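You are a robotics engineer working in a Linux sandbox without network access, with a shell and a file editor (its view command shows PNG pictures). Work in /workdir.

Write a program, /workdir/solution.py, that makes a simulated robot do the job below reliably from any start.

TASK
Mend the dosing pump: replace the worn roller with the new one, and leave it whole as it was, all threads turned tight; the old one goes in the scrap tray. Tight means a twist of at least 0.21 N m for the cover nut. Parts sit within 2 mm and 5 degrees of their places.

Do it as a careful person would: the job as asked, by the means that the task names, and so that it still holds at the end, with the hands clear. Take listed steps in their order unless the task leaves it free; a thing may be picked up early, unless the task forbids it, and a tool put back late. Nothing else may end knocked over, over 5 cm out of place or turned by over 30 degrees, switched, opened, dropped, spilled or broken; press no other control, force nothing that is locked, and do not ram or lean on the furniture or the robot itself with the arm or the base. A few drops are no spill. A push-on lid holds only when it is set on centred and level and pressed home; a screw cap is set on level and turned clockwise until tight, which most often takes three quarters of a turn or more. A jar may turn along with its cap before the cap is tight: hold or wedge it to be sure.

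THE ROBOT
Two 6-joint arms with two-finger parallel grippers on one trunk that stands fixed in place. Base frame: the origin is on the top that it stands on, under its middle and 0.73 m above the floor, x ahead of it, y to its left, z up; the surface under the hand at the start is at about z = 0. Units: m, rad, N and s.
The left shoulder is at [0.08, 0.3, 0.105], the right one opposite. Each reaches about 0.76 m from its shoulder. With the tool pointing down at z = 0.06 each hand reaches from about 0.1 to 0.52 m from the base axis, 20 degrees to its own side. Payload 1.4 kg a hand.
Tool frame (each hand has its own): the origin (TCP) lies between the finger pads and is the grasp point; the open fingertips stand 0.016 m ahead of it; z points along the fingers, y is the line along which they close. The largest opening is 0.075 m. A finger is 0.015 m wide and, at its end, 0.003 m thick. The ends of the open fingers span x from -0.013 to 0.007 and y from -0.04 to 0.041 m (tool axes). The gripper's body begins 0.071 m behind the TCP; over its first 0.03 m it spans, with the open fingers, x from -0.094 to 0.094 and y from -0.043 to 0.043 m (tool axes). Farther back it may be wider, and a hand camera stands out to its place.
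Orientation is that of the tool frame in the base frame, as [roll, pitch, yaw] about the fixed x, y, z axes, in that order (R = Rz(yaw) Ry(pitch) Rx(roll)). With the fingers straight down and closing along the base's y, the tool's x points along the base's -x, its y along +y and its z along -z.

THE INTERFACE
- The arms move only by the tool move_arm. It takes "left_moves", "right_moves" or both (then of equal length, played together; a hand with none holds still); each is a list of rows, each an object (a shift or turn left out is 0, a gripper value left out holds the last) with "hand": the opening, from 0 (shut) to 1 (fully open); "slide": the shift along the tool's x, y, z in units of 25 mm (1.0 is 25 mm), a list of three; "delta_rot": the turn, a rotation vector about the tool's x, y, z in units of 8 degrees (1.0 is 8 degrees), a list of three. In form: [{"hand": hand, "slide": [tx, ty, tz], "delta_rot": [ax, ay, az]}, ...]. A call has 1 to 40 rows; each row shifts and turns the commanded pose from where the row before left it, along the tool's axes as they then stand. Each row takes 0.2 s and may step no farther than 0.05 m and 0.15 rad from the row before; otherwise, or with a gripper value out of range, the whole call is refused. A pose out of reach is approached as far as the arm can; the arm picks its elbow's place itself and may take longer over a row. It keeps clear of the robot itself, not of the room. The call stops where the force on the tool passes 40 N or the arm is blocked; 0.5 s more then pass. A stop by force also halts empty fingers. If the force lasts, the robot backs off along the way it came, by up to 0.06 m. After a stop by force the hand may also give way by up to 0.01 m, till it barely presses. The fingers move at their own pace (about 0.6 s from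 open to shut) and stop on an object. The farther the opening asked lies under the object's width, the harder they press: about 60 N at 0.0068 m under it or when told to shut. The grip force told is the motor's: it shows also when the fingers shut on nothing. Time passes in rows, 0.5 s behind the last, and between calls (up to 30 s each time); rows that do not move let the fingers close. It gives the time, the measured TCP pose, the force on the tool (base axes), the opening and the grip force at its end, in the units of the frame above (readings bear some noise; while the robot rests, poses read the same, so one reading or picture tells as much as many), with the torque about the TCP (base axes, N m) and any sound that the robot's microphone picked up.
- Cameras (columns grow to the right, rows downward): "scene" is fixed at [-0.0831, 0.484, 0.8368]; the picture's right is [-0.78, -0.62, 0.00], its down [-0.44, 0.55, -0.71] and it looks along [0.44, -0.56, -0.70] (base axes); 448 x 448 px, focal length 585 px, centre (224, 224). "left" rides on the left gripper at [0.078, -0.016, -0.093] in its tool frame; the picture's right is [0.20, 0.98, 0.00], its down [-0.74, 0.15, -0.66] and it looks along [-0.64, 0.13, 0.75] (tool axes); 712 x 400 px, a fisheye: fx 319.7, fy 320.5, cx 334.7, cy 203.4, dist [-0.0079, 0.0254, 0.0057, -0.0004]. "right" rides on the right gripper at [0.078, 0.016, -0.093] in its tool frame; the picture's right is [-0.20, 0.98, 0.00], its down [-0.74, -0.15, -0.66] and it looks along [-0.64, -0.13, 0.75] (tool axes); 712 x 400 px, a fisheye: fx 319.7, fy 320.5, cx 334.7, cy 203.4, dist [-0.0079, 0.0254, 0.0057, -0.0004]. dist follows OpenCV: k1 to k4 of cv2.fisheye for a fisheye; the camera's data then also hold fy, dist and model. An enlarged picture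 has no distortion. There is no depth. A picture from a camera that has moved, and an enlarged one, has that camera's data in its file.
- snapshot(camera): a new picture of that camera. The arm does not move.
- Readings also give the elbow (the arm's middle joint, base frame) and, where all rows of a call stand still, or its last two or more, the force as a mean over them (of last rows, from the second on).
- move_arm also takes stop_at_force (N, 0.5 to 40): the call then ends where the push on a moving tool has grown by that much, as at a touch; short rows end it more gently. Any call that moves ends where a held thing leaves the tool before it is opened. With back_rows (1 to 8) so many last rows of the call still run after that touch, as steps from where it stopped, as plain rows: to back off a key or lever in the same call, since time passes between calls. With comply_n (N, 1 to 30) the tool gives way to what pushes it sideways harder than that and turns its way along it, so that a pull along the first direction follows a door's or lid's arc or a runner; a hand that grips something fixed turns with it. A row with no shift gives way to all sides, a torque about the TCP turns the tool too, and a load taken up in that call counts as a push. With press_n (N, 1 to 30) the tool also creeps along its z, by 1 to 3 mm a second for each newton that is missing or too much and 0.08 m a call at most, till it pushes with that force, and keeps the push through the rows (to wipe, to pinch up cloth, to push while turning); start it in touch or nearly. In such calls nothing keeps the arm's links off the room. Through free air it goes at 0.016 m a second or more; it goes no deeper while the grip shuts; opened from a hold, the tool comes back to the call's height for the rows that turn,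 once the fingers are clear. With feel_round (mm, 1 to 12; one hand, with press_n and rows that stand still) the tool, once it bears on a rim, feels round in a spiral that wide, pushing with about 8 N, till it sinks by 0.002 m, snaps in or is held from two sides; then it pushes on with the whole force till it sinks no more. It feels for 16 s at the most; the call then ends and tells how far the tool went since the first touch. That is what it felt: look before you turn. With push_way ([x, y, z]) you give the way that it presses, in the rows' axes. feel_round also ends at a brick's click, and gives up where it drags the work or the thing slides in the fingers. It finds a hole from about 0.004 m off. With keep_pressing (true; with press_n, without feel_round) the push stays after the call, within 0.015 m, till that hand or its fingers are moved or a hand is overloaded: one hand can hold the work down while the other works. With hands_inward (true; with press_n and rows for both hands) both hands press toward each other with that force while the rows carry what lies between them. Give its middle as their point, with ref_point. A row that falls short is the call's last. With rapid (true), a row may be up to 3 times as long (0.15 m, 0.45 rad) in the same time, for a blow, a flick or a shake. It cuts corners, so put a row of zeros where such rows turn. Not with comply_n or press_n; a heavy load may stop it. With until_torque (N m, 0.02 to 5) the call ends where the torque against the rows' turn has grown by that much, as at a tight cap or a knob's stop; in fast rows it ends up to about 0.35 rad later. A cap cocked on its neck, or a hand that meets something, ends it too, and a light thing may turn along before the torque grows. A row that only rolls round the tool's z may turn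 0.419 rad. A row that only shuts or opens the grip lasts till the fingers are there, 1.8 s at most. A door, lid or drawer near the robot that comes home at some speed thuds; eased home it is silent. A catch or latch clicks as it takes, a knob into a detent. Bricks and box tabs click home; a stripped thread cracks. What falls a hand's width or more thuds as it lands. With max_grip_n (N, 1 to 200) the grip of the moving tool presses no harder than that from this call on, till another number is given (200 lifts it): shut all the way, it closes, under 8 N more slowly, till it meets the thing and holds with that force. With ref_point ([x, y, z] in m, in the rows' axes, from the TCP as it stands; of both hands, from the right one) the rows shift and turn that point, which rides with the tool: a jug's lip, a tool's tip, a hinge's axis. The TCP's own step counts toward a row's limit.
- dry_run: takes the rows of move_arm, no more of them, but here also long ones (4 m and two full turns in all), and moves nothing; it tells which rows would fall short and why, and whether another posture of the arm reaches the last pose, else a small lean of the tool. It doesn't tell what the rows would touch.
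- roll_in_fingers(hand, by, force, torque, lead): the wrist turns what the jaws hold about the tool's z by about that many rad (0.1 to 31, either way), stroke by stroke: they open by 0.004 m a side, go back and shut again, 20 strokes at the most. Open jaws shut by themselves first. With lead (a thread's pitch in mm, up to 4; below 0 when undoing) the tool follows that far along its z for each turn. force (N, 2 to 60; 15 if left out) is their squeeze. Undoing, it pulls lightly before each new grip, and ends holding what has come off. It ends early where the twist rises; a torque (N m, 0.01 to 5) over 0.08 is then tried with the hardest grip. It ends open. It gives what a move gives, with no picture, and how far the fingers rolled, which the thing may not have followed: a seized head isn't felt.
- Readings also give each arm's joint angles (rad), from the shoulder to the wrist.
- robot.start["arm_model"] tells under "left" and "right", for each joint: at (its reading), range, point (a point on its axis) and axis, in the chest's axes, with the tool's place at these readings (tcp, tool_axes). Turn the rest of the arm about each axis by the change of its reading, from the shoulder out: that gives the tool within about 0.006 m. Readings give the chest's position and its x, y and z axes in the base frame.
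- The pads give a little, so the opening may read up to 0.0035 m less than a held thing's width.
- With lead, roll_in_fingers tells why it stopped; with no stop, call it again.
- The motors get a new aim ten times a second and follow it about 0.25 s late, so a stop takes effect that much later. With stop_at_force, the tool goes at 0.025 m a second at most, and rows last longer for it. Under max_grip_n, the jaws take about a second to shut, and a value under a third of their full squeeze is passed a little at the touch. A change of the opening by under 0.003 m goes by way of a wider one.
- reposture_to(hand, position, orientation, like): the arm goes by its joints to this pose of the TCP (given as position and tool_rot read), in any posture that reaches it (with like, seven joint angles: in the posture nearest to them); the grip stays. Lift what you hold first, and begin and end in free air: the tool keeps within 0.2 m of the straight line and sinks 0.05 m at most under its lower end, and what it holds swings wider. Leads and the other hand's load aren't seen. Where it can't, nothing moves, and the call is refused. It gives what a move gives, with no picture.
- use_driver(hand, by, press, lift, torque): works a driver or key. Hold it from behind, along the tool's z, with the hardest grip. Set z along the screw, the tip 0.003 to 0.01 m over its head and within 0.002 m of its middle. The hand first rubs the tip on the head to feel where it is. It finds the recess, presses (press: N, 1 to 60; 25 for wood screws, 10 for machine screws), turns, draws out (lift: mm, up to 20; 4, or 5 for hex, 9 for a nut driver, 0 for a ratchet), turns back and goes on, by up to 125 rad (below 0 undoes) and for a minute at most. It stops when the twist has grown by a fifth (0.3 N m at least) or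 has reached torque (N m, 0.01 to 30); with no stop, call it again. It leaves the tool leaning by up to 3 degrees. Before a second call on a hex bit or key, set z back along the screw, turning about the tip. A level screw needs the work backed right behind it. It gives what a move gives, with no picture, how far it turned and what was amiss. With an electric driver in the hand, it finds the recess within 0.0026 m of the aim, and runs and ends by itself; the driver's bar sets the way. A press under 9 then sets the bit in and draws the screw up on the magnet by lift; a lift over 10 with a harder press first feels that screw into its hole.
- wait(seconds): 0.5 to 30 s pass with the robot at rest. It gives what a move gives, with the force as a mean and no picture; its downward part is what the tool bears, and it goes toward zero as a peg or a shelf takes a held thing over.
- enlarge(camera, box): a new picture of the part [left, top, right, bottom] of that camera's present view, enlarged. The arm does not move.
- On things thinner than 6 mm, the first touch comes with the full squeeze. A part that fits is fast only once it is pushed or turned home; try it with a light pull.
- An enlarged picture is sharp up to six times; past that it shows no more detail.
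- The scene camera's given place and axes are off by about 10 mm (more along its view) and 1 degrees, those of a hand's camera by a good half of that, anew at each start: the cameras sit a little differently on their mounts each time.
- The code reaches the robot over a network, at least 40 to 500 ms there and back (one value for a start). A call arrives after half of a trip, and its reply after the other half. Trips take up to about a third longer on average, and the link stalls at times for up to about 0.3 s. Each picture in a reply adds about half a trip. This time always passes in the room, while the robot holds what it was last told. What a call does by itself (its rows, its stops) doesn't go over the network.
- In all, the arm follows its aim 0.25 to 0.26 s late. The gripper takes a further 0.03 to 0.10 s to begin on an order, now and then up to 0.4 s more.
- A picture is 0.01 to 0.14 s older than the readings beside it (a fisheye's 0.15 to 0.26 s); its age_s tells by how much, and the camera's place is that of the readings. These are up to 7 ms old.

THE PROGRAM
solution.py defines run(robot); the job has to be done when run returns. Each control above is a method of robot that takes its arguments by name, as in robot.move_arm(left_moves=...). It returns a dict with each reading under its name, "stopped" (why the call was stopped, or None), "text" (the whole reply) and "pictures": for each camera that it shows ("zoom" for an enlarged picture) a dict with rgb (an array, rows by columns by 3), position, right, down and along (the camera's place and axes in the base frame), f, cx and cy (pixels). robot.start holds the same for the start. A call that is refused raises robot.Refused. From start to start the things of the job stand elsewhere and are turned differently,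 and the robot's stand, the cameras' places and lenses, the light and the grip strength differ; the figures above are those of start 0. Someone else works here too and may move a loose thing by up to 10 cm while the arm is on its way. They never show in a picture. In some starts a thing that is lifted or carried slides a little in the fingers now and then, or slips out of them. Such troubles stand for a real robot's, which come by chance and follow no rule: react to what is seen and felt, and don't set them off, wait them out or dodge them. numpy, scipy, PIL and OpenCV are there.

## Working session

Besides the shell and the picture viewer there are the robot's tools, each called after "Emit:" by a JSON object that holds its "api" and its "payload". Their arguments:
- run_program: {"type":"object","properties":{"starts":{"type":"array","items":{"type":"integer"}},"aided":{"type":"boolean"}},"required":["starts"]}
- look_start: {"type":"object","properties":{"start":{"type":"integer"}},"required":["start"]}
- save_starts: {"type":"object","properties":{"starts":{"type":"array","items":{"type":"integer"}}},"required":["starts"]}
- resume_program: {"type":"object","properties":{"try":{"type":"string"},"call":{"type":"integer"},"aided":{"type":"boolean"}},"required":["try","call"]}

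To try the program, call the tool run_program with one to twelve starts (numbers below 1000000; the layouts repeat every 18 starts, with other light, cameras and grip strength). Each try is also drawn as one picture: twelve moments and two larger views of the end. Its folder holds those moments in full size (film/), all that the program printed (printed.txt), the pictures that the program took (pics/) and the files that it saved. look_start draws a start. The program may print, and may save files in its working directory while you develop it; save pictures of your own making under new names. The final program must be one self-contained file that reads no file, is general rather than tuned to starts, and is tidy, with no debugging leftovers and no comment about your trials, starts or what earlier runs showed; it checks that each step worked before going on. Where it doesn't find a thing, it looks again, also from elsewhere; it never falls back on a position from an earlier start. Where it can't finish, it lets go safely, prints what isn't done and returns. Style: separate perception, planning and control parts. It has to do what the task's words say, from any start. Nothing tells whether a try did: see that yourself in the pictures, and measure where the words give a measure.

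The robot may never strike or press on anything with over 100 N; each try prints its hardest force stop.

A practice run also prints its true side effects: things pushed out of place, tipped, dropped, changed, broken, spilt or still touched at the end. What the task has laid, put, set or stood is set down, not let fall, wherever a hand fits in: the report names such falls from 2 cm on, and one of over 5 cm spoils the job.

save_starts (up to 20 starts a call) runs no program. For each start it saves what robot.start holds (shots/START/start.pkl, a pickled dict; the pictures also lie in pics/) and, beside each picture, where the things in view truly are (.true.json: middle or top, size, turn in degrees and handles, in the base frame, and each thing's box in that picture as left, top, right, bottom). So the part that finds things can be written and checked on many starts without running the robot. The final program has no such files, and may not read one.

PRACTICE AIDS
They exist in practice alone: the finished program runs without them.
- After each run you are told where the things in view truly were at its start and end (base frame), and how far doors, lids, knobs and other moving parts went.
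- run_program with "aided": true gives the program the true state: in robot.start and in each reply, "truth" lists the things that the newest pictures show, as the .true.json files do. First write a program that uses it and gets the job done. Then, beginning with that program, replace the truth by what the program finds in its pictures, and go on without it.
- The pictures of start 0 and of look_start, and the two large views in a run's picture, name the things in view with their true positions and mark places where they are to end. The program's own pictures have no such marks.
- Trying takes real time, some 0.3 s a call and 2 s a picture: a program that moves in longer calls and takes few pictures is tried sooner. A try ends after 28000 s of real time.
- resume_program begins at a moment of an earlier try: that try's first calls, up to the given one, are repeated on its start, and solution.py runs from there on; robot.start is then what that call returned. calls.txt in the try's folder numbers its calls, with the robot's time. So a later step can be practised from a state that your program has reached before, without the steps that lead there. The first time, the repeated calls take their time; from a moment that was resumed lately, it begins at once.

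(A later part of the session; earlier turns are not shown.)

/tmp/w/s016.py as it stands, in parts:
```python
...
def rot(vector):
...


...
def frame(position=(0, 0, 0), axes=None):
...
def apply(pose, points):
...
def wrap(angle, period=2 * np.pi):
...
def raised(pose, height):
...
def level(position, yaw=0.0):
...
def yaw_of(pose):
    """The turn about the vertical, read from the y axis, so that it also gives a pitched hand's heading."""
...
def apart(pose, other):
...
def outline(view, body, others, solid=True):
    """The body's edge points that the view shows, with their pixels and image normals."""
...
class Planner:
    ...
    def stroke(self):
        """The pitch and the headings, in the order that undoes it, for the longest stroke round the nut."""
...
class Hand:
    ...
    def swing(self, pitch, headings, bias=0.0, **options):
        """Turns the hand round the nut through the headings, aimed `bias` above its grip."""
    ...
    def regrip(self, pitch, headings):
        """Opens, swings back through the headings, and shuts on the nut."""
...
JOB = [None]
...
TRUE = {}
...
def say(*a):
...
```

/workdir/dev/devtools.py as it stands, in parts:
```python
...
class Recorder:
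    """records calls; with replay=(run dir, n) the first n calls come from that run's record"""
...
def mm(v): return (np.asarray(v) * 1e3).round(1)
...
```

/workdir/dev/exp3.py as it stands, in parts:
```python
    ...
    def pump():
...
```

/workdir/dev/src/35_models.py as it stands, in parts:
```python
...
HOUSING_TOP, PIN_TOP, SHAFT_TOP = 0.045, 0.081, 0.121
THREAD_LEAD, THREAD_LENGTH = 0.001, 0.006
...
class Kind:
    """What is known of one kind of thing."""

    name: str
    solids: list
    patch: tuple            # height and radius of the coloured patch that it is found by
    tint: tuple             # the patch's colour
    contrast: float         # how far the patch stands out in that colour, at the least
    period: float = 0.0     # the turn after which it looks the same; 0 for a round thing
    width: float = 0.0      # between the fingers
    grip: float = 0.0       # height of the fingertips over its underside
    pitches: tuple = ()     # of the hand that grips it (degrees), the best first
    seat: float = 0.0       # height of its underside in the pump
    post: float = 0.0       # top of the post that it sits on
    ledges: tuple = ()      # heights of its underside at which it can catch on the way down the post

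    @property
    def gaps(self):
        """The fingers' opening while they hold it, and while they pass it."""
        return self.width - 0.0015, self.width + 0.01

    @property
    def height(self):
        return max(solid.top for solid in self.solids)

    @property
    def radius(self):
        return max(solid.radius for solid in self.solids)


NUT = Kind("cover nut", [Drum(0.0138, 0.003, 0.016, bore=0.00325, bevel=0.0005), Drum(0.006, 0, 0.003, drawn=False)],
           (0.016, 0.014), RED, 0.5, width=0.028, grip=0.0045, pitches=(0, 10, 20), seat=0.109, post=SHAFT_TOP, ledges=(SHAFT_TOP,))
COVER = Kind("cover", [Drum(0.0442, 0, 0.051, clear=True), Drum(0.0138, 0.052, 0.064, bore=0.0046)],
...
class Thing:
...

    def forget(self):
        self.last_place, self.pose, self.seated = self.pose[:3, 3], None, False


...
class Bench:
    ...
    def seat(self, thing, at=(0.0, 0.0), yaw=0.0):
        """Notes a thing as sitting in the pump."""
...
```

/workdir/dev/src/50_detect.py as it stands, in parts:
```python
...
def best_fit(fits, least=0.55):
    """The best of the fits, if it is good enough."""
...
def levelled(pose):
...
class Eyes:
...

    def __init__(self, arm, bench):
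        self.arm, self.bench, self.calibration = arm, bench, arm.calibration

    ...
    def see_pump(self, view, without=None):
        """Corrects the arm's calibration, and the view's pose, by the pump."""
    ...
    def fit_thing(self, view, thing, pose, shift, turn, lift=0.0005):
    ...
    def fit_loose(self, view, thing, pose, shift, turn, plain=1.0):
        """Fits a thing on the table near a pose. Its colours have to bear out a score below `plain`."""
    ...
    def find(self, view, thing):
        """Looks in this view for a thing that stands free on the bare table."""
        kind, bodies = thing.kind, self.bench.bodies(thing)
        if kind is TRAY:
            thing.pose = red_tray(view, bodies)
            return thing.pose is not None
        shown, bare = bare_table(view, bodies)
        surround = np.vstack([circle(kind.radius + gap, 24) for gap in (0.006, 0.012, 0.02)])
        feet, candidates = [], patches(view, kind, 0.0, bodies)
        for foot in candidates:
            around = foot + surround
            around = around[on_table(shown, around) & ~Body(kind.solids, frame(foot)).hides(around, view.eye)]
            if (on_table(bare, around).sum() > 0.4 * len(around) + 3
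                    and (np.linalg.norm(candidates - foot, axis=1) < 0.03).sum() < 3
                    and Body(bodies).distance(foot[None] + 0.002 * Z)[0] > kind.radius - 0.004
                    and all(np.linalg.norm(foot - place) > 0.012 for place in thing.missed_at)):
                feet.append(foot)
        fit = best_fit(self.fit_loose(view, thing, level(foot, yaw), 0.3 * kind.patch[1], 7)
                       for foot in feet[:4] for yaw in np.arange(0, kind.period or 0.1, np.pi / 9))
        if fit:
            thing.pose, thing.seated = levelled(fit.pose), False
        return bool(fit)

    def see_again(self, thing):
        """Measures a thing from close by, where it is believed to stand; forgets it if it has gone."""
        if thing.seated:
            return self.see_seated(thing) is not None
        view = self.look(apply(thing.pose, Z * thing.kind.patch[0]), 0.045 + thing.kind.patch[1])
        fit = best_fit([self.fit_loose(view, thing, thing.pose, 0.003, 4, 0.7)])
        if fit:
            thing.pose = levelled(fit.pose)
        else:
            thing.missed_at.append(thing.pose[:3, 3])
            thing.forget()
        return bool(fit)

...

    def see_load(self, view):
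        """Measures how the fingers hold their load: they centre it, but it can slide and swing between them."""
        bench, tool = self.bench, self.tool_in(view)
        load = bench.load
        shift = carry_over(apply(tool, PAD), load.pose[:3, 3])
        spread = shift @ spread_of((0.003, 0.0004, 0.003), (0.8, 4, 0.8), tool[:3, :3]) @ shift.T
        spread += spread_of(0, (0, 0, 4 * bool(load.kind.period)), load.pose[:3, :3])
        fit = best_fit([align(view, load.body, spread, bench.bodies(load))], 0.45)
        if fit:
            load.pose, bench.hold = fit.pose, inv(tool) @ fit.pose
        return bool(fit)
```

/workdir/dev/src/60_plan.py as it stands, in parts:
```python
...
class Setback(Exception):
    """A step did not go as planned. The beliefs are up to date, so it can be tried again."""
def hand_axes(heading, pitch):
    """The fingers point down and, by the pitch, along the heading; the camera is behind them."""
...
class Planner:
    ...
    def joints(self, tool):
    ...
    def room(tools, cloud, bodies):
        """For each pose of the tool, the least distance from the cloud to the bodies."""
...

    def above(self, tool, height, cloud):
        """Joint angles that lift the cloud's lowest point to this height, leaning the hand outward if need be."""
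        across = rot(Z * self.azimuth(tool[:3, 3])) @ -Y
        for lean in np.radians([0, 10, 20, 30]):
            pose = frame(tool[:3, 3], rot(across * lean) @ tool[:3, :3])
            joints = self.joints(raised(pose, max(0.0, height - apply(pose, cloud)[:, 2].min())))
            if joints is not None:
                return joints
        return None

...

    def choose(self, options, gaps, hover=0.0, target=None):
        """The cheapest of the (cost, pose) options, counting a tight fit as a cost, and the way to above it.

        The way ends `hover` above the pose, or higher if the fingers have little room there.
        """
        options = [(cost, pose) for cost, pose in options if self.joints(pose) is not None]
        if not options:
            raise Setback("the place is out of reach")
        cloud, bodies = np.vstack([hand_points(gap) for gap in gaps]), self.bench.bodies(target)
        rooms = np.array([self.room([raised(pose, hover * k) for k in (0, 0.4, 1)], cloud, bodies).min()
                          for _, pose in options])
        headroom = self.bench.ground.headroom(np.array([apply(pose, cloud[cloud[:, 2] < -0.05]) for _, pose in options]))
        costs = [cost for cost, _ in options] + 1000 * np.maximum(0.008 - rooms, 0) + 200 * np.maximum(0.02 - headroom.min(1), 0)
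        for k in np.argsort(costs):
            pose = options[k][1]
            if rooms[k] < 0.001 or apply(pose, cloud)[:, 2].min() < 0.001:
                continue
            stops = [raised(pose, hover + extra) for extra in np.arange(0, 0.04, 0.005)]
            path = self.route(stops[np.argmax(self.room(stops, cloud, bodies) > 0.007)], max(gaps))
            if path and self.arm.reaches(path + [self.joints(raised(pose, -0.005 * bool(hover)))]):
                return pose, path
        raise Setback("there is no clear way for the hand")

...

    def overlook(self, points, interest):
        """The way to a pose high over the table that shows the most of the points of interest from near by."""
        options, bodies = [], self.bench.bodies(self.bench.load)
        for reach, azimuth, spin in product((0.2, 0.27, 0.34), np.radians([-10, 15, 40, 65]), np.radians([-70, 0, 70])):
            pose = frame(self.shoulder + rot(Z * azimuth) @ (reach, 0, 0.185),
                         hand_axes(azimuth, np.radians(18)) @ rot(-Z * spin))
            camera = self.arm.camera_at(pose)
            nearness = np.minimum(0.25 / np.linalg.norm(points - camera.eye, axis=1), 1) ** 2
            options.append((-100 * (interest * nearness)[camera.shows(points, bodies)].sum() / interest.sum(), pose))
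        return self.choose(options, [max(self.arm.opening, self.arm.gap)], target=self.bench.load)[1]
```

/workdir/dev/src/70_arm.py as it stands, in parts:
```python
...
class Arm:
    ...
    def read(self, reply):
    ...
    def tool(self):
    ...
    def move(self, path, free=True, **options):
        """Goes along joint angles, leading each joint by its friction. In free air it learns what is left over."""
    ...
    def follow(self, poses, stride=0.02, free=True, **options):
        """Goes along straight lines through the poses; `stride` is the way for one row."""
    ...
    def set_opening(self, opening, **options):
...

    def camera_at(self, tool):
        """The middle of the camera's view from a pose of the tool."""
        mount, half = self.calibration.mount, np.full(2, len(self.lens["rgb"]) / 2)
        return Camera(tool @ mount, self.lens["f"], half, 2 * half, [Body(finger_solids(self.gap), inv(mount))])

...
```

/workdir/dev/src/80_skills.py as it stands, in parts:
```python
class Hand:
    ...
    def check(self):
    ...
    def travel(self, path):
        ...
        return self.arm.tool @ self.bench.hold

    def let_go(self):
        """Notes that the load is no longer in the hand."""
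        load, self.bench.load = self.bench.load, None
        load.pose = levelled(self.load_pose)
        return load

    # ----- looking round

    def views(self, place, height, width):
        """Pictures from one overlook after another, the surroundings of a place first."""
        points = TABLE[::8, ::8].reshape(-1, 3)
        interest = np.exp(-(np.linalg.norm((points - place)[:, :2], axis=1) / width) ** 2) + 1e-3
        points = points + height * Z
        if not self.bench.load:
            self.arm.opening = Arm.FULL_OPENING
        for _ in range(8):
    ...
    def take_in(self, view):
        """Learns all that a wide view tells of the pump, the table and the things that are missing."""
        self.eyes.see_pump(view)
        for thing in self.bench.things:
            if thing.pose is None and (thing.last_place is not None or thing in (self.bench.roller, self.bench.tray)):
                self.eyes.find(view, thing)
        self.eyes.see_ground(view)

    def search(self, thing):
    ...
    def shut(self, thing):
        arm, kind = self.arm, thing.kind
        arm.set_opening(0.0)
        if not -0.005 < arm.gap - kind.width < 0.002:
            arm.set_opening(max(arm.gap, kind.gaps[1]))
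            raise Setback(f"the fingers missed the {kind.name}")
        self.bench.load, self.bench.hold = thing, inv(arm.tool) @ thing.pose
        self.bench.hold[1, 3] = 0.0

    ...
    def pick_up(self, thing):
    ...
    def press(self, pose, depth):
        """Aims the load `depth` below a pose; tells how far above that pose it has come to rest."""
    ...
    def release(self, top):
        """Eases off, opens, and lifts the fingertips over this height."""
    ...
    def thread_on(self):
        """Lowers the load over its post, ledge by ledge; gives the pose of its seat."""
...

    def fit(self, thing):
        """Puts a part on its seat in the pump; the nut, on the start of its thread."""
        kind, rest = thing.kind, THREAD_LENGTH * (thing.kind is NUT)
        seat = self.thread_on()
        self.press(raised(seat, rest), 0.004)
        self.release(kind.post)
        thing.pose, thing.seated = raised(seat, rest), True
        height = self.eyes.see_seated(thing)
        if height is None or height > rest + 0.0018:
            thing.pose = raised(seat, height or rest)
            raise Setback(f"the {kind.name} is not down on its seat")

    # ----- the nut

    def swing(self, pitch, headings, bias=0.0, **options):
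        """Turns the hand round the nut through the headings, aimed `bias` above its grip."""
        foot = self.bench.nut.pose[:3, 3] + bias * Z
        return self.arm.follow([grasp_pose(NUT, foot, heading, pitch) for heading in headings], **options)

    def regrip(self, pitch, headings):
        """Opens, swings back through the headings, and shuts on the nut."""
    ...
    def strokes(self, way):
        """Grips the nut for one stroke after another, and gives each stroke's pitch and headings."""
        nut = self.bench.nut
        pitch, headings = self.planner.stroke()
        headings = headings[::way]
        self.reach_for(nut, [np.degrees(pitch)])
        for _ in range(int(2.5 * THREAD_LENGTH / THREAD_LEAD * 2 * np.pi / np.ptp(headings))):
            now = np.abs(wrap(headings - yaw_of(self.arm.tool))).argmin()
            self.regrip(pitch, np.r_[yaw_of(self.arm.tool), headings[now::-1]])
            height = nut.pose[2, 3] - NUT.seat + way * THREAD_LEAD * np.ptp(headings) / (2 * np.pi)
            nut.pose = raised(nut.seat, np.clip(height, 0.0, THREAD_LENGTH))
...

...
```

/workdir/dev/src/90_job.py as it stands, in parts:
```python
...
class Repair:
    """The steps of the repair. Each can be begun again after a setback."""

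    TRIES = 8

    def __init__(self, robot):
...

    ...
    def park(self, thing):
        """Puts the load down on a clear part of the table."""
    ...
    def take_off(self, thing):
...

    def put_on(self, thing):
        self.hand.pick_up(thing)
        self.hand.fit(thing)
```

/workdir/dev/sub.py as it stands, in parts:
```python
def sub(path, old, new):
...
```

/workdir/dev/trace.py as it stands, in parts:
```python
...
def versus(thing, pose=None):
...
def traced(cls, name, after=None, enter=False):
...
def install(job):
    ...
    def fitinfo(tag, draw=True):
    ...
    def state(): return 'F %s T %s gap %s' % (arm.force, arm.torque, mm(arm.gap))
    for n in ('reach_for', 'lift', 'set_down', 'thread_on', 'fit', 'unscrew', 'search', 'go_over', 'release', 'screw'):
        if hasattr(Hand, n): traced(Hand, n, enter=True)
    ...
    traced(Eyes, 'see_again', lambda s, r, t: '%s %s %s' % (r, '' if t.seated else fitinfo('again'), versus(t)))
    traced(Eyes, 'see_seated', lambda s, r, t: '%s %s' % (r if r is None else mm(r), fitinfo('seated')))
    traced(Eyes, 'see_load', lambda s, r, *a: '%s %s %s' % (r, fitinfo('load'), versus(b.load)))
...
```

```bash
cd /workdir; cut -c1-200 runs/017_start5/log.txt | awk '$1>339' | grep -v "settle\|bias 0.0"
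```

```text
 340 swing bias -1.0 miss [-1.6  0.5  0.2] head -41.7 0.9 F [1.5, 3.0, 1.6] T [-0.33  0.12  0.04] gap 25.9
 347 shut cover nut F [-1.3, -0.8, -0.2] T [ 0.07 -0.17 -0.02] gap 26.5 pitch 10.0
 348 swing bias -1.0 miss [-0.7 -0.1  1.2] head -41.7 0.9 F [6.6, 5.3, 3.8] T [-0.4  0.2  0.1] gap 26.3
 354 shut cover nut F [0.4, -0.5, 0.2] T [0.01 0.15 0.01] gap 26.3 pitch 10.0
 355 swing bias -1.0 miss [-2.   1.2 -1.7] head -42.1 0.4 F [-1.6, -2.0, -5.0] T [ 0.61 -0.25 -0.01] gap 26.3
 361 shut cover nut F [0.3, -1.2, 0.5] T [ 0.06 -0.03 -0.04] gap 25.9 pitch 10.0
 362 swing bias -1.0 miss [-0.3 -0.4 -0.8] head -42.0 0.5 F [4.2, 2.8, 1.2] T [-0.25  0.23  0.1 ] gap 25.7
 368 shut cover nut F [-1.9, -3.4, 0.6] T [ 0.12 -0.03  0.02] gap 26.5 pitch 10.1
 369 swing bias -1.0 miss [-1.   0.2  0.8] head -42.0 0.6 F [4.8, 5.1, 3.5] T [-0.27  0.15  0.03] gap 26.5
 375 shut cover nut F [2.0, 1.5, 2.0] T [ 0.03 -0.11 -0.02] gap 25.6 pitch 10.1
 376 swing bias -1.0 miss [-0.2 -0.8 -0.6] head -42.0 0.6 F [0.2, 2.6, 0.0] T [-0.2  -0.03  0.07] gap 25.4
 382 shut cover nut F [2.0, 0.6, 3.0] T [-0.17  0.27 -0.03] gap 26.6 pitch 10.0
 383 swing bias -1.0 miss [-0.6 -0.1 -1.2] head -42.2 0.3 F [2.2, 3.3, 0.1] T [0.09 0.17 0.09] gap 26.6
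 390 shut cover nut F [3.0, 2.8, 0.7] T [-0.13  0.05 -0.02] gap 25.0 pitch 10.0
 391 swing bias -1.0 miss [-0.6 -0.8 -1.9] head -42.4 0.2 F [2.5, 2.8, -0.5] T [-0.28  0.4   0.07] gap 25.0
 396 shut cover nut F [4.1, 2.7, 1.6] T [-0.14  0.19  0.01] gap 26.6 pitch 10.1
 397 swing bias -1.0 miss [-1.6  0.8 -2. ] head -42.1 0.4 F [1.2, 2.1, 0.0] T [ 0.29 -0.14  0.07] gap 26.6
 402 shut cover nut F [2.8, 1.2, 1.5] T [ 0.06  0.06 -0.06] gap 25.4 pitch 10.3
 403 swing bias -1.0 miss [-0.5 -0.4 -1.2] head -42.1 0.5 F [1.0, 2.2, -1.2] T [-0.39 -0.04  0.05] gap 25.2
 409 shut cover nut F [-2.6, -3.3, 0.5] T [ 0.12 -0.07  0.  ] gap 26.6 pitch 10.2
 410 swing bias -1.0 miss [-0.4 -0.5  1.6] head -42.2 0.4 F [7.5, 5.3, 4.8] T [-0.42  0.43  0.11] gap 26.6
 415 shut cover nut F [4.1, 1.9, 1.9] T [ 0.18  0.09 -0.02] gap 25.6 pitch 10.1
 416 truth [0.335, -0.06, 0.118] -134.0
 417 swing bias -1.0 miss [-0.2  0.1 -1.3] head 103.6 0.7 F [-2.8, -2.1, -3.0] T [ 0.16 -0.16  0.04] gap 25.6
 418 swing bias -1.0 miss [-0.1 -0.1 -1.3] head 88.6 0.2 F [-0.6, -0.2, 0.4] T [0.12 0.06 0.07] gap 25.6
 419 swing bias -1.0 miss [ 0.  -0.3 -1.4] head 74.2 0.4 F [-1.2, -3.4, 0.2] T [0.14 0.04 0.03] gap 25.6
 420 swing bias -1.0 miss [-0.3 -0.7 -1.5] head 59.6 0.3 F [3.5, 3.1, 2.6] T [-0.17  0.25  0.08] gap 25.6
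 421 swing bias -1.0 miss [-0.3 -0.7 -1.5] head 45.1 0.4 F [-0.3, -0.7, 0.2] T [0.09 0.31 0.13] gap 25.6
 422 swing bias -1.0 miss [-0.5 -0.5 -1.3] head 30.7 0.5 F [2.9, 3.9, 1.9] T [-0.14  0.04  0.07] gap 25.6
 423 swing bias -1.0 miss [-1.2 -0.2 -1.4] head 16.1 0.4 F [-1.4, 0.2, -4.2] T [-0.19 -0.16  0.09] gap 25.6
 424 swing bias -1.0 miss [-1.2 -0.3 -1.6] head 1.4 0.3 F [-0.5, 1.6, -1.7] T [ 0.16 -0.2   0.05] gap 25.6
 425 swing bias -1.0 miss [-1.2 -0.1 -1.6] head -13.2 0.2 F [0.5, 0.6, -2.6] T [ 0.05 -0.23  0.06] gap 25.4
 426 swing bias -1.0 miss [-1.2  0.2 -1.9] head -27.6 0.4 F [1.0, 0.8, 0.5] T [-0.07 -0.12  0.07] gap 25.4
 427 swing bias -1.0 miss [-1.3  0.5 -1.6] head -42.4 0.1 F [0.9, 2.2, -2.0] T [ 0.5  -0.2   0.05] gap 25.4
 433 shut cover nut F [1.4, -0.2, 1.3] T [-0.08  0.16  0.  ] gap 26.6 pitch 10.0
 434 truth [0.335, -0.06, 0.117] 69.0
 435 swing bias -1.0 miss [-0.2  0.4  1.1] head 103.1 0.2 F [5.2, 4.3, 4.7] T [-0.24  0.39  0.06] gap 26.6
 436 swing bias -1.0 miss [-0.   0.2  1. ] head 88.7 0.3 F [0.9, 0.6, 2.6] T [-0.15  0.08  0.09] gap 26.6
 437 swing bias -1.0 miss [ 0.2 -0.   1. ] head 74.4 0.6 F [-2.9, -1.0, 1.4] T [-0.03  0.03  0.16] gap 26.6
 438 swing bias -1.0 miss [ 0.  -0.1  0.9] head 59.5 0.2 F [-2.4, -2.7, -0.3] T [-0.05  0.14  0.14] gap 26.6
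 439 swing bias -1.0 miss [-0.2  0.3  0.9] head 44.8 0.1 F [-2.4, -0.7, -0.1] T [-0.01  0.1   0.1 ] gap 26.6
 440 swing bias -1.0 miss [-0.3  0.2  0.8] head 30.7 0.5 F [-2.2, 0.1, 0.1] T [-0.42 -0.29  0.1 ] gap 26.6
 441 swing bias -1.0 miss [-0.3 -0.1  0.7] head 16.6 1.0 F [-1.7, -1.4, 1.3] T [-0.14 -0.08  0.18] gap 26.6
 442 swing bias -1.0 miss [-0.3 -0.4  0.5] head 3.0 1.9 F [0.4, 1.2, 4.1] T [-0.09 -0.05  0.28] gap 26.6
 443 truth [0.335, -0.06, 0.117] -45.0
```

```bash
cd /workdir/dev; cat > exp9_tail.py <<'E'
REPLAY = ('017_start5', 443)
run1 = run
def run(robot):
    run1(robot)
    job = JOB[0]; b = job.bench; h = job.hand; arm = job.arm; nut = b.nut
    pitch, headings = h.planner.stroke(); headings = headings[::-1]
    def look():
        v = h.eyes.look(apply(b.pump, 0.075 * Z), 0.075); say('truth', TRUE['cover nut']['centre'], TRUE['cover nut']['yaw'])
    h.regrip(pitch, headings[16::-1])
    for i in range(1, len(headings)):
        h.swing(pitch, headings[i:i + 1], -0.001, free=False)
        arm.robot.wait(seconds=1); say('wait', arm.robot.last['right_wrist_torque'])
        look()
E
cat /tmp/w/s016.py exp8_tail.py exp9_tail.py > ../solution.py
```

```text
(no output)
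```

Emit:
{"api": "resume_program", "payload": {"try": "017_start5", "call": 443, "aided": true}}

```text
start 5: the program ran to its end; ended at 1085 s after 72 calls; force stops 0; side effects: rp nut is still touched; picture: runs/018_start5/film.png
truly, at the start (base frame, m): roller middle [0.251, 0.046, 0.012], turned 88.0 degrees; roller middle [0.345, -0.077, 0.061], turned -90.0 degrees; rotor disc middle [0.335, -0.06, 0.082], turned -90.0 degrees; pump cover middle [0.335, -0.06, 0.077], turned -90.0 degrees; cover nut middle [0.335, -0.06, 0.117], turned -90.0 degrees; worn roller middle [0.315, -0.06, 0.061], turned -90.0 degrees; scrap top [0.311, 0.159, 0.004], turned -80.0 degrees; assay plate middle [0.355, 0.265, 0.009], turned -90.0 degrees; waste cup middle [0.465, 0.27, 0.028], turned -90.0 degrees; dye vial middle [0.468, 0.34, 0.031], turned -90.0 degrees; plate cover middle [0.365, 0.352, 0.011], turned -90.0 degrees; swing arm middle [0.405, 0.45, 0.12], turned to 0.0 degrees (shut 0.0, open 90.0); plate gripper middle [0.235, 0.335, 0.062], turned 90.0 degrees; scrap tray middle [0.311, 0.159, 0.014], turned -80.0 degrees; pump leaflet middle [0.511, -0.113, 0.133], turned -93.0 degrees; deck leaflet middle [0.594, 0.582, 0.133], turned -90.0 degrees
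truly, at the end (base frame, m): roller middle [0.315, -0.06, 0.061], turned 25.0 degrees; roller middle [0.345, -0.043, 0.061], turned -90.0 degrees; rotor disc middle [0.335, -0.06, 0.082], turned -90.0 degrees; pump cover middle [0.335, -0.06, 0.077], turned -90.0 degrees; cover nut middle [0.335, -0.06, 0.117], turned -114.0 degrees; worn roller middle [0.288, 0.155, 0.016], turned -33.0 degrees; scrap top [0.311, 0.159, 0.004], turned -80.0 degrees; assay plate middle [0.355, 0.265, 0.009], turned -90.0 degrees; waste cup middle [0.465, 0.27, 0.028], turned -90.0 degrees; dye vial middle [0.468, 0.34, 0.031], turned -90.0 degrees; plate cover middle [0.365, 0.352, 0.011], turned -90.0 degrees; swing arm middle [0.405, 0.45, 0.12], turned to 0.0 degrees (shut 0.0, open 90.0); plate gripper middle [0.235, 0.335, 0.062], turned 90.0 degrees; pump leaflet middle [0.511, -0.113, 0.133], turned -93.0 degrees; scrap tray middle [0.311, 0.159, 0.014], turned -80.0 degrees; deck leaflet middle [0.594, 0.582, 0.133], turned -90.0 degrees
truly, parts that move: swing arm turns from 0 (shut) to 90 (open) degrees: 0 at the start, 0 to 0 on the way, 0 at the end
```

```bash
cd /workdir; cut -c1-200 runs/018_start5/log.txt | awk '$1>443' | grep -v "settle\|bias 0.0" | sed 's/swing bias -1.0 miss [^]]*]//; s/\[0.335, -0.06, //' | paste - - -
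```

```text
 449 shut cover nut F [-0.2, -1.8, 0.4] T [ 0.06 -0.05 -0.02] gap 25.9 pitch 10.0	 450  head 111.1 1.0 F [0.6, 0.1, 1.4] T [-0.4   0.25  0.05] gap 25.2	 451 wait [-0.13, 0.28, 0.09]
 452 truth 0.117] -47.0	 453  head 105.0 2.1 F [-1.3, -2.9, 0.0] T [-0.34  0.46  0.24] gap 25.0	 454 wait [-0.29, 0.6, 0.22]
 455 truth 0.117] -52.0	 456  head 98.7 3.0 F [-1.0, -1.2, -0.2] T [-0.22  0.22  0.46] gap 25.0	 457 wait [-0.02, 0.05, 0.36]
 458 truth 0.117] -58.0	 459  head 91.9 3.5 F [1.5, 1.8, 4.7] T [-0.07  0.12  0.49] gap 25.0	 460 wait [-0.05, -0.05, 0.45]
 461 truth 0.117] -64.0	 462  head 85.0 3.9 F [-1.6, -2.1, 0.7] T [-0.03  0.07  0.72] gap 25.0	 463 wait [-0.07, 0.08, 0.53]
 464 truth 0.117] -71.0	 465  head 78.3 4.5 F [3.0, 2.0, 2.8] T [-0.09  0.46  0.73] gap 25.0	 466 wait [-0.04, 0.45, 0.6]
 467 truth 0.117] -77.0	 468  head 71.8 5.2 F [2.3, 1.5, 4.3] T [0.04 0.4  0.8 ] gap 25.0	 469 wait [-0.26, -0.22, 0.7]
 470 truth 0.117] -83.0	 471  head 65.0 5.8 F [2.5, -0.6, 5.6] T [0.13 0.33 1.02] gap 25.0	 472 wait [-0.23, 0.05, 0.75]
 473 truth 0.117] -90.0	 474  head 58.5 6.5 F [1.1, 2.7, 3.0] T [-0.26  0.15  1.01] gap 25.0	 475 wait [-0.41, -0.02, 0.88]
 476 truth 0.117] -96.0	 477  head 52.1 7.4 F [1.9, 1.0, 4.7] T [-0.09  0.37  1.12] gap 25.2	 478 wait [-0.29, 0.16, 0.98]
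 479 truth 0.117] -102.0	 480  head 44.9 7.4 F [2.0, 2.4, 3.4] T [-0.25  0.16  1.13] gap 25.6	 481 wait [0.13, 0.2, 1.03]
 482 truth 0.117] -106.0	 483  head 37.3 7.1 F [0.7, -0.9, 2.2] T [0.   0.24 1.1 ] gap 26.1	 484 wait [-0.18, 0.11, 0.95]
 485 truth 0.117] -109.0	 486  head 29.0 6.1 F [-3.7, -5.1, -0.4] T [0.25 0.04 0.97] gap 26.6	 487 wait [0.23, 0.01, 0.82]
 488 truth 0.117] -110.0	 489  head 20.7 5.0 F [-1.5, -2.7, -0.3] T [0.14 0.05 0.84] gap 26.6	 490 wait [0.18, -0.06, 0.69]
 491 truth 0.117] -111.0	 492  head 11.3 3.0 F [2.3, -0.6, 1.6] T [0.03 0.18 0.45] gap 26.3	 493 wait [-0.02, 0.06, 0.44]
 494 truth 0.117] -111.0	 495  head 3.7 2.6 F [1.8, 0.4, 3.0] T [0.11 0.   0.41] gap 25.0	 496 wait [0.17, -0.1, 0.35]
 497 truth 0.117] -111.0	 498  head -1.9 4.3 F [1.5, -0.2, 3.3] T [-0.13  0.02  0.67] gap 24.8	 499 wait [-0.25, 0.15, 0.58]
 500 truth 0.117] -112.0	 501  head -7.4 6.0 F [-1.3, -3.9, 0.7] T [ 0.45 -0.11  1.01] gap 25.0	 502 wait [0.46, -0.11, 0.84]
 503 truth 0.117] -113.0	 504  head -15.2 5.6 F [0.3, -3.3, 0.7] T [ 0.62 -0.22  0.84] gap 25.4	 505 wait [0.56, 0.07, 0.8]
 506 truth 0.117] -114.0	 507  head -27.0 1.0 F [-0.2, -1.5, 3.4] T [ 0.14 -0.04  0.25] gap 23.6	 508 wait [0.11, -0.05, 0.21]
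 509 truth 0.117] -114.0	 510  head -33.5 1.8 F [0.7, 0.2, 2.8] T [0.09 0.   0.36] gap 22.7	 511 wait [-0.09, 0.09, 0.32]
 512 truth 0.117] -114.0	 513  head -39.6 2.9 F [2.8, 0.3, 2.3] T [-0.03  0.12  0.5 ] gap 22.0	 514 wait [-0.02, 0.03, 0.47]
 515 truth 0.117] -114.0		
```

```bash
cd /workdir/dev
python3 - <<'E'
from sub import *
between('60_plan.py','    def above(','    def choose(','''    def climb(self, tool, height, cloud):
        """Joint angles that lift the cloud's lowest point to a height, leaning the hand outward only where need be."""
        across, lowest = rot(Z * self.azimuth(tool[:3, 3])) @ -Y, apply(tool, cloud)[:, 2].min()
        leaning = [frame(tool[:3, 3], rot(across * lean) @ tool[:3, :3]) for lean in np.radians(np.arange(0, 31, 5))]
        stops = []
        for floor in np.arange(height, lowest + 0.002, -0.02)[::-1]:
            while (q := self.joints(raised(leaning[0], floor - apply(leaning[0], cloud)[:, 2].min()))) is None:
                leaning.pop(0)
                if not leaning:
                    return None
            stops.append(q)
        return stops

    def between(self, stops):
        """Joint angles, one for each row, from stop to stop."""
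        path = []
        for here, there in zip(stops, stops[1:]):
            length = np.linalg.norm(self.arm.chain.tool(there)[:3, 3] - self.arm.chain.tool(here)[:3, 3])
            count = int(max(length / 0.025, np.abs(there - here).max() / 0.11)) + 1
            path += [*np.linspace(here, there, count + 1)[1:]]
        return path

    def route(self, goal, opening):
        """The lowest way to the goal that keeps clear of the things, or None."""
        start, end = self.arm.tool, self.joints(goal)
        if end is None:
            return None
        cloud, bodies = self.cloud(max(opening, self.arm.gap)), self.bench.bodies(self.bench.load)
        ends = self.room([start, goal], cloud, bodies)
        for height in [0.0] * bool(apart(start, goal) < 0.03) + [0.07, 0.105, 0.14, 0.165]:
            up, down = self.climb(start, height, cloud), self.climb(goal, height, cloud)
            if up is None or down is None:
                continue
            # The arm trails its command, so it waits at the corners.
            path = self.between([self.arm.q, *up, *up[-1:] * 2, *down[-1:] * 2, *down[::-1], end])
            tools = [self.calibration.tool(q) for q in path]
            gone = np.array([[apart(tool, pose) for pose in (start, goal)] for tool in tools])
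            need = np.minimum((np.minimum(ends, 0.005) - 0.003 + 0.3 * gone).min(1), self.MARGIN)
            if (self.room(tools, cloud, bodies) >= need).all():
                return path
        return None

''')
between('50_detect.py','    def see_again(','    def see_load','''    def find_on_post(self, view, thing):
        """Looks in this view for a part that has dropped back over its post."""
        kind = thing.kind
        if thing.seat is None or np.linalg.norm((thing.last_place - thing.seat[:3, 3])[:2]) > 0.03:
            return False
        fit = best_fit((self.fit_thing(view, thing, raised(thing.seat, height - kind.seat) @ level((0, 0, 0), yaw),
                                       0.0005, 7 * bool(kind.period), 0.004)
                        for height in (kind.seat, *kind.ledges[1:]) for yaw in kind.yaws), 0.65)
        if fit:
            thing.pose, thing.seated = level(np.r_[thing.seat[:2, 3], fit.pose[2, 3]], yaw_of(fit.pose)), True
        return bool(fit)

    def see_again(self, thing):
        """Measures a thing from close by, unless it is hidden; forgets it if it has gone."""
        bench = self.bench
        if thing.seated:
            return self.see_seated(thing)
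        view = self.look(apply(thing.pose, Z * thing.kind.patch[0]), 0.045 + thing.kind.patch[1])
        if len(outline(view, thing.body, bench.bodies(thing))[0]) < 35:
            return True
        fit = best_fit([self.fit_loose(view, thing, thing.pose, 0.003, 4, 0.7)])
        if fit:
            thing.pose = levelled(fit.pose)
        else:
            thing.missed_at.append(thing.pose[:3, 3])
            thing.forget()
        return bool(fit)

    def see_seated(self, thing):
        """Measures how high a part sits on its post; forgets it if it is not there."""
        view = self.look(apply(self.bench.pump, 0.075 * Z), 0.075)
        if not self.see_pump(view, thing):
            return False
        fit = best_fit([self.fit_thing(view, thing, thing.pose, 0.0005, 1.5 * bool(thing.kind.period), 0.003)], 0.45)
        if fit:
            thing.pose = raised(thing.pose, max(fit.pose[2, 3], thing.kind.seat) - thing.pose[2, 3])
        else:
            thing.forget()
        return bool(fit)

''')
sub('50_detect.py','for yaw in np.arange(0, kind.period or 0.1, np.pi / 9))','for yaw in kind.yaws)')
sub('35_models.py','''    @property
    def height(self):''','''    @property
    def yaws(self):
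        """Turns from which a fit reaches any other."""
        return np.arange(0, self.period or 0.1, np.pi / 9)

    @property
    def height(self):''')
sub('35_models.py','''    def forget(self):''','''    @property
    def lift(self):
        """How far it is above its seat."""
        return self.pose[2, 3] - self.kind.seat

    def forget(self):''')
sub('80_skills.py','''            if thing.pose is None and (thing.last_place is not None or thing in (self.bench.roller, self.bench.tray)):
                self.eyes.find(view, thing)''','''            if thing.pose is None and thing is not self.bench.load and (thing.seat is not None or thing is not self.bench.worn):
                if thing.last_place is None or not self.eyes.find_on_post(view, thing):
                    self.eyes.find(view, thing)''')
sub('80_skills.py','''    # ----- looking round
''','''    def rise(self):
        """Goes straight up, clear of the things; a part that is still on its post stays there."""
        arm, load = self.arm, self.bench.load
        if load and load.seated:
            arm.follow([arm.tool], free=False)
            self.bench.load = None
            arm.set_opening(load.kind.gaps[1])
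        over_pump = self.bench.pump is not None and apart(arm.tool, self.bench.pump) < 0.06
        stops = self.planner.climb(arm.tool, SHAFT_TOP + 0.01 if over_pump else 0.07, self.planner.cloud(arm.gap))
        if stops:
            arm.move(self.planner.between([arm.q, *stops]), free=False)

    # ----- looking round
''')
sub('80_skills.py','''            arm.set_opening(max(arm.gap, kind.gaps[1]))
''','''            arm.set_opening(max(arm.gap, kind.gaps[1]))
            thing.forget()
''')
between('80_skills.py','    def fit(','    # ----- the nut','''    def fit(self):
        """Lowers the load as far down its post as it goes by itself, lets go, and looks at it."""
        load = self.bench.load
        pose = raised(self.thread_on(), load.kind.rest)
        self.press(pose, 0.004)
        self.release(load.kind.post)
        load.pose, load.seated = pose, True
        if not self.eyes.see_seated(load):
            raise Setback(f"the {load.kind.name} is not seen on its post")

''')
sub('35_models.py','''    post: float''','''    rest: float = 0.0       # how far above that it comes to rest when it is put on
    post: float''')
sub('35_models.py','seat=0.109, post=SHAFT_TOP','seat=0.109, rest=THREAD_LENGTH, post=SHAFT_TOP')
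sub('80_skills.py','''            height = nut.pose[2, 3] - NUT.seat + way''','''            height = nut.lift + way''')
open('/workdir/dev/src/80_skills.py','a').write('''
    def screw(self):
        """Turns the nut down till it stays tight under a steady twist; gives that twist."""
        arm = self.arm
        for pitch, headings in self.strokes(-1):
            if self.swing(pitch, headings, -0.001, free=False, until_torque=0.3):
                continue
            for heading in headings[wrap(headings - yaw_of(arm.tool)) < -0.05]:
                self.swing(pitch, [heading], free=False)
                self.check()
                if (twist := arm.steady_torque()[2]) > self.TWIST:
                    self.release(NUT.seat + NUT.height)
                    return twist
        raise Setback("the nut does not come tight")
''')
sub('80_skills.py','''    def __init__(self, arm, bench):
        self.arm, self.bench, self.eyes''','''    TWIST = 0.45  # N m as read, of which up to 0.15 is the wrist's friction

    def __init__(self, arm, bench):
        self.arm, self.bench, self.eyes''')
sub('70_arm.py','''    def camera_at(''','''    def steady_torque(self):
        self.read(self.robot.wait(seconds=1.0))
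        return self.torque

    def camera_at(''')
between('90_job.py','    def put_on(',None,'''    def put_on(self, thing):
        hand = self.hand
        hand.search(thing)
        if not thing.seated or thing.lift > thing.kind.rest + self.SEATED:
            hand.pick_up(thing)
            hand.fit()
        if thing.lift > thing.kind.rest + self.SEATED:
            raise Setback(f"the {thing.kind.name} is not down on its seat")

    def tighten_nut(self):
        nut = self.bench.nut
        self.put_on(nut)
        twist = self.hand.screw()
        nut.pose = nut.seat
        if not self.eyes.see_seated(nut) or nut.lift > self.SEATED:
            raise Setback("the nut is not seen down on the cover")
        print(f"The cover nut is down and held a twist of {twist:.2f} N m.")

    def withdraw(self):
        """Sets down what the hand still holds, and takes the hand clear of the pump."""
        if self.bench.load:
            self.park(self.bench.load)
        self.hand.travel(self.planner.resting())

    def attempt(self, step):
        for _ in range(self.TRIES):
            try:
                step()
                return True
            except Setback as setback:
                print(f"Setback: {setback}.")
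                self.hand.rise()
        return False

    def carry_out(self):
        bench = self.bench
        steps = [("find the pump", self.find_pump),
                 ("find the new roller and the scrap tray", self.survey),
                 ("take off the cover nut", self.take_off_nut),
                 ("take off the cover", lambda: self.take_off(bench.cover)),
                 ("take off the rotor disc", self.take_off_disc),
                 ("put the worn roller in the scrap tray", self.scrap_worn_roller),
                 ("put on the new roller", lambda: self.put_on(bench.roller)),
                 ("put back the rotor disc", lambda: self.put_on(bench.disc)),
                 ("put back the cover", lambda: self.put_on(bench.cover)),
                 ("put back and tighten the cover nut", self.tighten_nut)]
        while steps and self.attempt(steps[0][1]):
            steps.pop(0)
        undone = [name for name, _ in steps] + ["take the hand clear"] * (not self.attempt(self.withdraw))
        print("Not done: " + "; ".join(undone) + "." if undone else "The pump is mended.")


def run(robot):
    Repair(robot).carry_out()
''')
sub('90_job.py','    TRIES = 8\n','    TRIES, SEATED = 6, 0.002\n')
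sub('60_plan.py','''    def overlook(''','''    def resting(self):
        """The way to a pose high over the table, on the arm's own side."""
        options = [(abs(azimuth), frame(self.shoulder + rot(Z * azimuth) @ (0.24, 0, 0.17), hand_axes(azimuth, 0.3)))
                   for azimuth in np.radians([0, -15, 15])]
        return self.choose(options, [self.arm.gap])[1]

    def overlook(''')
s=open('/workdir/dev/trace.py').read()
s=s.replace("""lambda s, r, t: '%s %s' % (r if r is None else mm(r), fitinfo('seated')))""","""lambda s, r, t: '%s %s' % (r and mm(t.lift), fitinfo('seated')))
    traced(Eyes, 'find_on_post', lambda s, r, v, t: '%s %s %s' % (r, fitinfo('post', r), versus(t)))
    traced(Arm, 'steady_torque', lambda s, r: r)""").replace("'release', 'screw')","'release', 'screw', 'rise')")
open('/workdir/dev/trace.py','w').write(s)
E
cat > full.py <<'E'
REPLAY = None
def run(robot):
    robot = Recorder(robot, REPLAY); job = Repair(robot); install(job)
    attempt = Repair.attempt; n = [0]
    def logged(self, step):
        say('STEP', n[0], round(time.process_time())); n[0] += 1
        return attempt(self, step)
    Repair.attempt = logged
    import builtins
    globals()['print'] = lambda *a, **k: builtins.print(*a, **k) if k else (say('PRINT', *a), builtins.print(len(robot.calls), *a))
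    job.carry_out()
E
python3 build.py devtools.py trace.py full.py
```

```text
(no output)
```

Emit:
{"api": "run_program", "payload": {"starts": [1,2,10,12], "aided": true}}

```text
start 1: the program ran to its end; ended at 966 s after 503 calls; force stops 0; side effects: none; picture: runs/019_start1/film.png
truly, at the start (base frame, m): roller middle [0.421, -0.074, 0.012], turned -43.0 degrees; roller middle [0.345, -0.077, 0.061], turned -90.0 degrees; roller middle [0.345, -0.043, 0.061], turned -90.0 degrees; rotor disc middle [0.335, -0.06, 0.082], turned -90.0 degrees; pump cover middle [0.335, -0.06, 0.077], turned -90.0 degrees; cover nut middle [0.335, -0.06, 0.117], turned -90.0 degrees; worn roller middle [0.315, -0.06, 0.061], turned -90.0 degrees; scrap top [0.378, 0.1, 0.004], turned -88.0 degrees; waste cup middle [0.465, 0.27, 0.028], turned -90.0 degrees; assay plate middle [0.355, 0.265, 0.009], turned -90.0 degrees; dye vial middle [0.468, 0.34, 0.031], turned -90.0 degrees; plate cover middle [0.365, 0.352, 0.011], turned -90.0 degrees; swing arm middle [0.405, 0.45, 0.12], turned to 0.0 degrees (shut 0.0, open 90.0); plate gripper middle [0.235, 0.335, 0.062], turned 90.0 degrees; scrap tray middle [0.378, 0.1, 0.014], turned -88.0 degrees; pump leaflet middle [0.556, 0.017, 0.133], turned -89.0 degrees
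truly, at the end (base frame, m): roller middle [0.315, -0.06, 0.061], turned -40.0 degrees; roller middle [0.345, -0.077, 0.061], turned -90.0 degrees; roller middle [0.345, -0.043, 0.061], turned -90.0 degrees; rotor disc middle [0.335, -0.06, 0.082], turned -90.0 degrees; pump cover middle [0.335, -0.059, 0.077], turned -90.0 degrees; cover nut middle [0.335, -0.06, 0.117], turned 150.0 degrees; worn roller middle [0.354, 0.107, 0.016], turned -44.0 degrees; scrap top [0.378, 0.1, 0.004], turned -88.0 degrees; waste cup middle [0.465, 0.27, 0.028], turned -90.0 degrees; assay plate middle [0.355, 0.265, 0.009], turned -90.0 degrees; dye vial middle [0.468, 0.34, 0.031], turned -90.0 degrees; plate cover middle [0.365, 0.352, 0.011], turned -90.0 degrees; swing arm middle [0.405, 0.45, 0.12], turned to 0.0 degrees (shut 0.0, open 90.0); plate gripper middle [0.235, 0.335, 0.062], turned 90.0 degrees; scrap tray middle [0.378, 0.1, 0.014], turned -88.0 degrees; pump leaflet middle [0.556, 0.017, 0.133], turned -89.0 degrees
truly, parts that move: swing arm turns from 0 (shut) to 90 (open) degrees: 0 at the start, 0 to 0 on the way, 0 at the end
501 The cover nut is down and held a twist of 0.56 N m.
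503 The pump is mended.

start 2: the program ran to its end; ended at 890 s after 426 calls; force stops 0; side effects: none; picture: runs/019_start2/film.png
truly, at the start (base frame, m): roller middle [0.333, -0.248, 0.012], turned 76.0 degrees; roller middle [0.295, -0.127, 0.061], turned -90.0 degrees; roller middle [0.295, -0.093, 0.061], turned -90.0 degrees; rotor disc middle [0.285, -0.11, 0.082], turned -90.0 degrees; pump cover middle [0.285, -0.11, 0.077], turned -90.0 degrees; cover nut middle [0.285, -0.11, 0.117], turned -90.0 degrees; worn roller middle [0.265, -0.11, 0.061], turned -90.0 degrees; scrap top [0.286, 0.081, 0.004], turned -124.0 degrees; dye vial middle [0.418, 0.29, 0.031], turned -90.0 degrees; swing arm middle [0.355, 0.4, 0.12], turned to 0.0 degrees (shut 0.0, open 90.0); waste cup middle [0.415, 0.22, 0.028], turned -90.0 degrees; plate cover middle [0.315, 0.302, 0.011], turned -90.0 degrees; assay plate middle [0.305, 0.215, 0.009], turned -90.0 degrees; plate gripper middle [0.185, 0.285, 0.062], turned 90.0 degrees; pump leaflet middle [0.509, -0.088, 0.133], turned -86.0 degrees; scrap tray middle [0.286, 0.081, 0.014], turned -124.0 degrees
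truly, at the end (base frame, m): roller middle [0.265, -0.11, 0.061], turned 65.0 degrees; roller middle [0.295, -0.127, 0.061], turned -90.0 degrees; roller middle [0.295, -0.093, 0.061], turned -90.0 degrees; rotor disc middle [0.285, -0.11, 0.082], turned -90.0 degrees; pump cover middle [0.286, -0.11, 0.077], turned -90.0 degrees; cover nut middle [0.285, -0.11, 0.117], turned 124.0 degrees; worn roller middle [0.282, 0.073, 0.016], turned -33.0 degrees; scrap top [0.286, 0.081, 0.004], turned -124.0 degrees; dye vial middle [0.418, 0.29, 0.031], turned -90.0 degrees; swing arm middle [0.355, 0.4, 0.12], turned to 0.0 degrees (shut 0.0, open 90.0); waste cup middle [0.415, 0.22, 0.028], turned -90.0 degrees; plate cover middle [0.315, 0.302, 0.011], turned -90.0 degrees; assay plate middle [0.305, 0.215, 0.009], turned -90.0 degrees; plate gripper middle [0.185, 0.285, 0.062], turned 90.0 degrees; scrap tray middle [0.286, 0.081, 0.014], turned -124.0 degrees; deck leaflet middle [0.544, 0.532, 0.133], turned -90.0 degrees
truly, parts that move: swing arm turns from 0 (shut) to 90 (open) degrees: 0 at the start, 0 to 0 on the way, 0 at the end
402 Setback: the cover nut slipped out of the fingers.
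424 The cover nut is down and held a twist of 0.76 N m.
426 The pump is mended.

start 10: the program ran to its end; ended at 829 s after 426 calls; force stops 0; side effects: none; picture: runs/019_start10/film.png
truly, at the start (base frame, m): roller middle [0.343, -0.229, 0.012], turned 93.0 degrees; roller middle [0.295, -0.127, 0.061], turned -90.0 degrees; roller middle [0.295, -0.093, 0.061], turned -90.0 degrees; rotor disc middle [0.285, -0.11, 0.082], turned -90.0 degrees; pump cover middle [0.285, -0.11, 0.077], turned -90.0 degrees; cover nut middle [0.285, -0.11, 0.117], turned -90.0 degrees; worn roller middle [0.265, -0.11, 0.061], turned -90.0 degrees; scrap top [0.256, 0.074, 0.004], turned -63.0 degrees; dye vial middle [0.418, 0.29, 0.031], turned -90.0 degrees; swing arm middle [0.355, 0.4, 0.12], turned to 0.0 degrees (shut 0.0, open 90.0); waste cup middle [0.415, 0.22, 0.028], turned -90.0 degrees; plate cover middle [0.315, 0.302, 0.011], turned -90.0 degrees; assay plate middle [0.305, 0.215, 0.009], turned -90.0 degrees; pump leaflet middle [0.549, -0.095, 0.133], turned -85.0 degrees; deck leaflet middle [0.544, 0.532, 0.133], turned -90.0 degrees; scrap tray middle [0.256, 0.074, 0.014], turned -63.0 degrees
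truly, at the end (base frame, m): roller middle [0.265, -0.11, 0.061], turned 78.0 degrees; roller middle [0.295, -0.127, 0.061], turned -90.0 degrees; roller middle [0.295, -0.093, 0.061], turned -90.0 degrees; rotor disc middle [0.285, -0.11, 0.082], turned -90.0 degrees; pump cover middle [0.285, -0.11, 0.077], turned -90.0 degrees; cover nut middle [0.285, -0.11, 0.117], turned 163.0 degrees; worn roller middle [0.236, 0.067, 0.016], turned -35.0 degrees; scrap top [0.256, 0.074, 0.004], turned -63.0 degrees; dye vial middle [0.418, 0.29, 0.031], turned -90.0 degrees; swing arm middle [0.355, 0.4, 0.12], turned to 0.0 degrees (shut 0.0, open 90.0); waste cup middle [0.415, 0.22, 0.028], turned -90.0 degrees; plate cover middle [0.315, 0.302, 0.011], turned -90.0 degrees; assay plate middle [0.305, 0.215, 0.009], turned -90.0 degrees; deck leaflet middle [0.544, 0.532, 0.133], turned -90.0 degrees; scrap tray middle [0.256, 0.074, 0.014], turned -63.0 degrees; pump leaflet middle [0.549, -0.095, 0.133], turned -85.0 degrees
truly, parts that move: swing arm turns from 0 (shut) to 90 (open) degrees: 0 at the start, 0 to 0 on the way, 0 at the end
424 The cover nut is down and held a twist of 0.58 N m.
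426 The pump is mended.

start 12: the program ran to its end; ended at 1187 s after 645 calls; force stops 0; side effects: none; picture: runs/019_start12/film.png
truly, at the start (base frame, m): roller middle [0.335, 0.071, 0.012], turned -64.0 degrees; roller middle [0.345, -0.077, 0.061], turned -90.0 degrees; roller middle [0.345, -0.043, 0.061], turned -90.0 degrees; rotor disc middle [0.335, -0.06, 0.082], turned -90.0 degrees; pump cover middle [0.335, -0.06, 0.077], turned -90.0 degrees; cover nut middle [0.335, -0.06, 0.117], turned -90.0 degrees; worn roller middle [0.315, -0.06, 0.061], turned -90.0 degrees; scrap top [0.17, -0.061, 0.004], turned 36.0 degrees; waste cup middle [0.465, 0.27, 0.028], turned -90.0 degrees; assay plate middle [0.355, 0.265, 0.009], turned -90.0 degrees; dye vial middle [0.468, 0.34, 0.031], turned -90.0 degrees; plate cover middle [0.365, 0.352, 0.011], turned -90.0 degrees; swing arm middle [0.405, 0.45, 0.12], turned to 0.0 degrees (shut 0.0, open 90.0); plate gripper middle [0.235, 0.335, 0.062], turned 90.0 degrees; pump leaflet middle [0.561, -0.106, 0.133], turned -93.0 degrees; deck leaflet middle [0.594, 0.582, 0.133], turned -90.0 degrees
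truly, at the end (base frame, m): roller middle [0.315, -0.06, 0.061], turned -112.0 degrees; roller middle [0.345, -0.077, 0.061], turned -90.0 degrees; roller middle [0.345, -0.043, 0.061], turned -90.0 degrees; rotor disc middle [0.335, -0.06, 0.082], turned -90.0 degrees; pump cover middle [0.335, -0.06, 0.077], turned -90.0 degrees; cover nut middle [0.335, -0.06, 0.117], turned 62.0 degrees; worn roller middle [0.17, -0.057, 0.016], turned -23.0 degrees; scrap top [0.171, -0.061, 0.004], turned 36.0 degrees; waste cup middle [0.465, 0.27, 0.028], turned -90.0 degrees; assay plate middle [0.355, 0.265, 0.009], turned -90.0 degrees; dye vial middle [0.468, 0.34, 0.031], turned -90.0 degrees; plate cover middle [0.365, 0.352, 0.011], turned -90.0 degrees; swing arm middle [0.405, 0.45, 0.12], turned to 0.0 degrees (shut 0.0, open 90.0); plate gripper middle [0.235, 0.335, 0.062], turned 90.0 degrees; scrap tray middle [0.171, -0.061, 0.014], turned 36.0 degrees; pump leaflet middle [0.561, -0.106, 0.133], turned -93.0 degrees
truly, parts that move: swing arm turns from 0 (shut) to 90 (open) degrees: 0 at the start, 0 to 0 on the way, 0 at the end
202 Setback: the rotor disc is not where it was.
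493 Setback: the arm stopped: out of reach.
568 Setback: the arm stopped: out of reach.
588 Setback: the cover nut slipped out of the fingers.
607 Setback: the cover nut slipped out of the fingers.
623 Setback: the cover nut slipped out of the fingers.
642 Setback: the cover nut slipped out of the fingers.
645 Not done: put back and tighten the cover nut.
```

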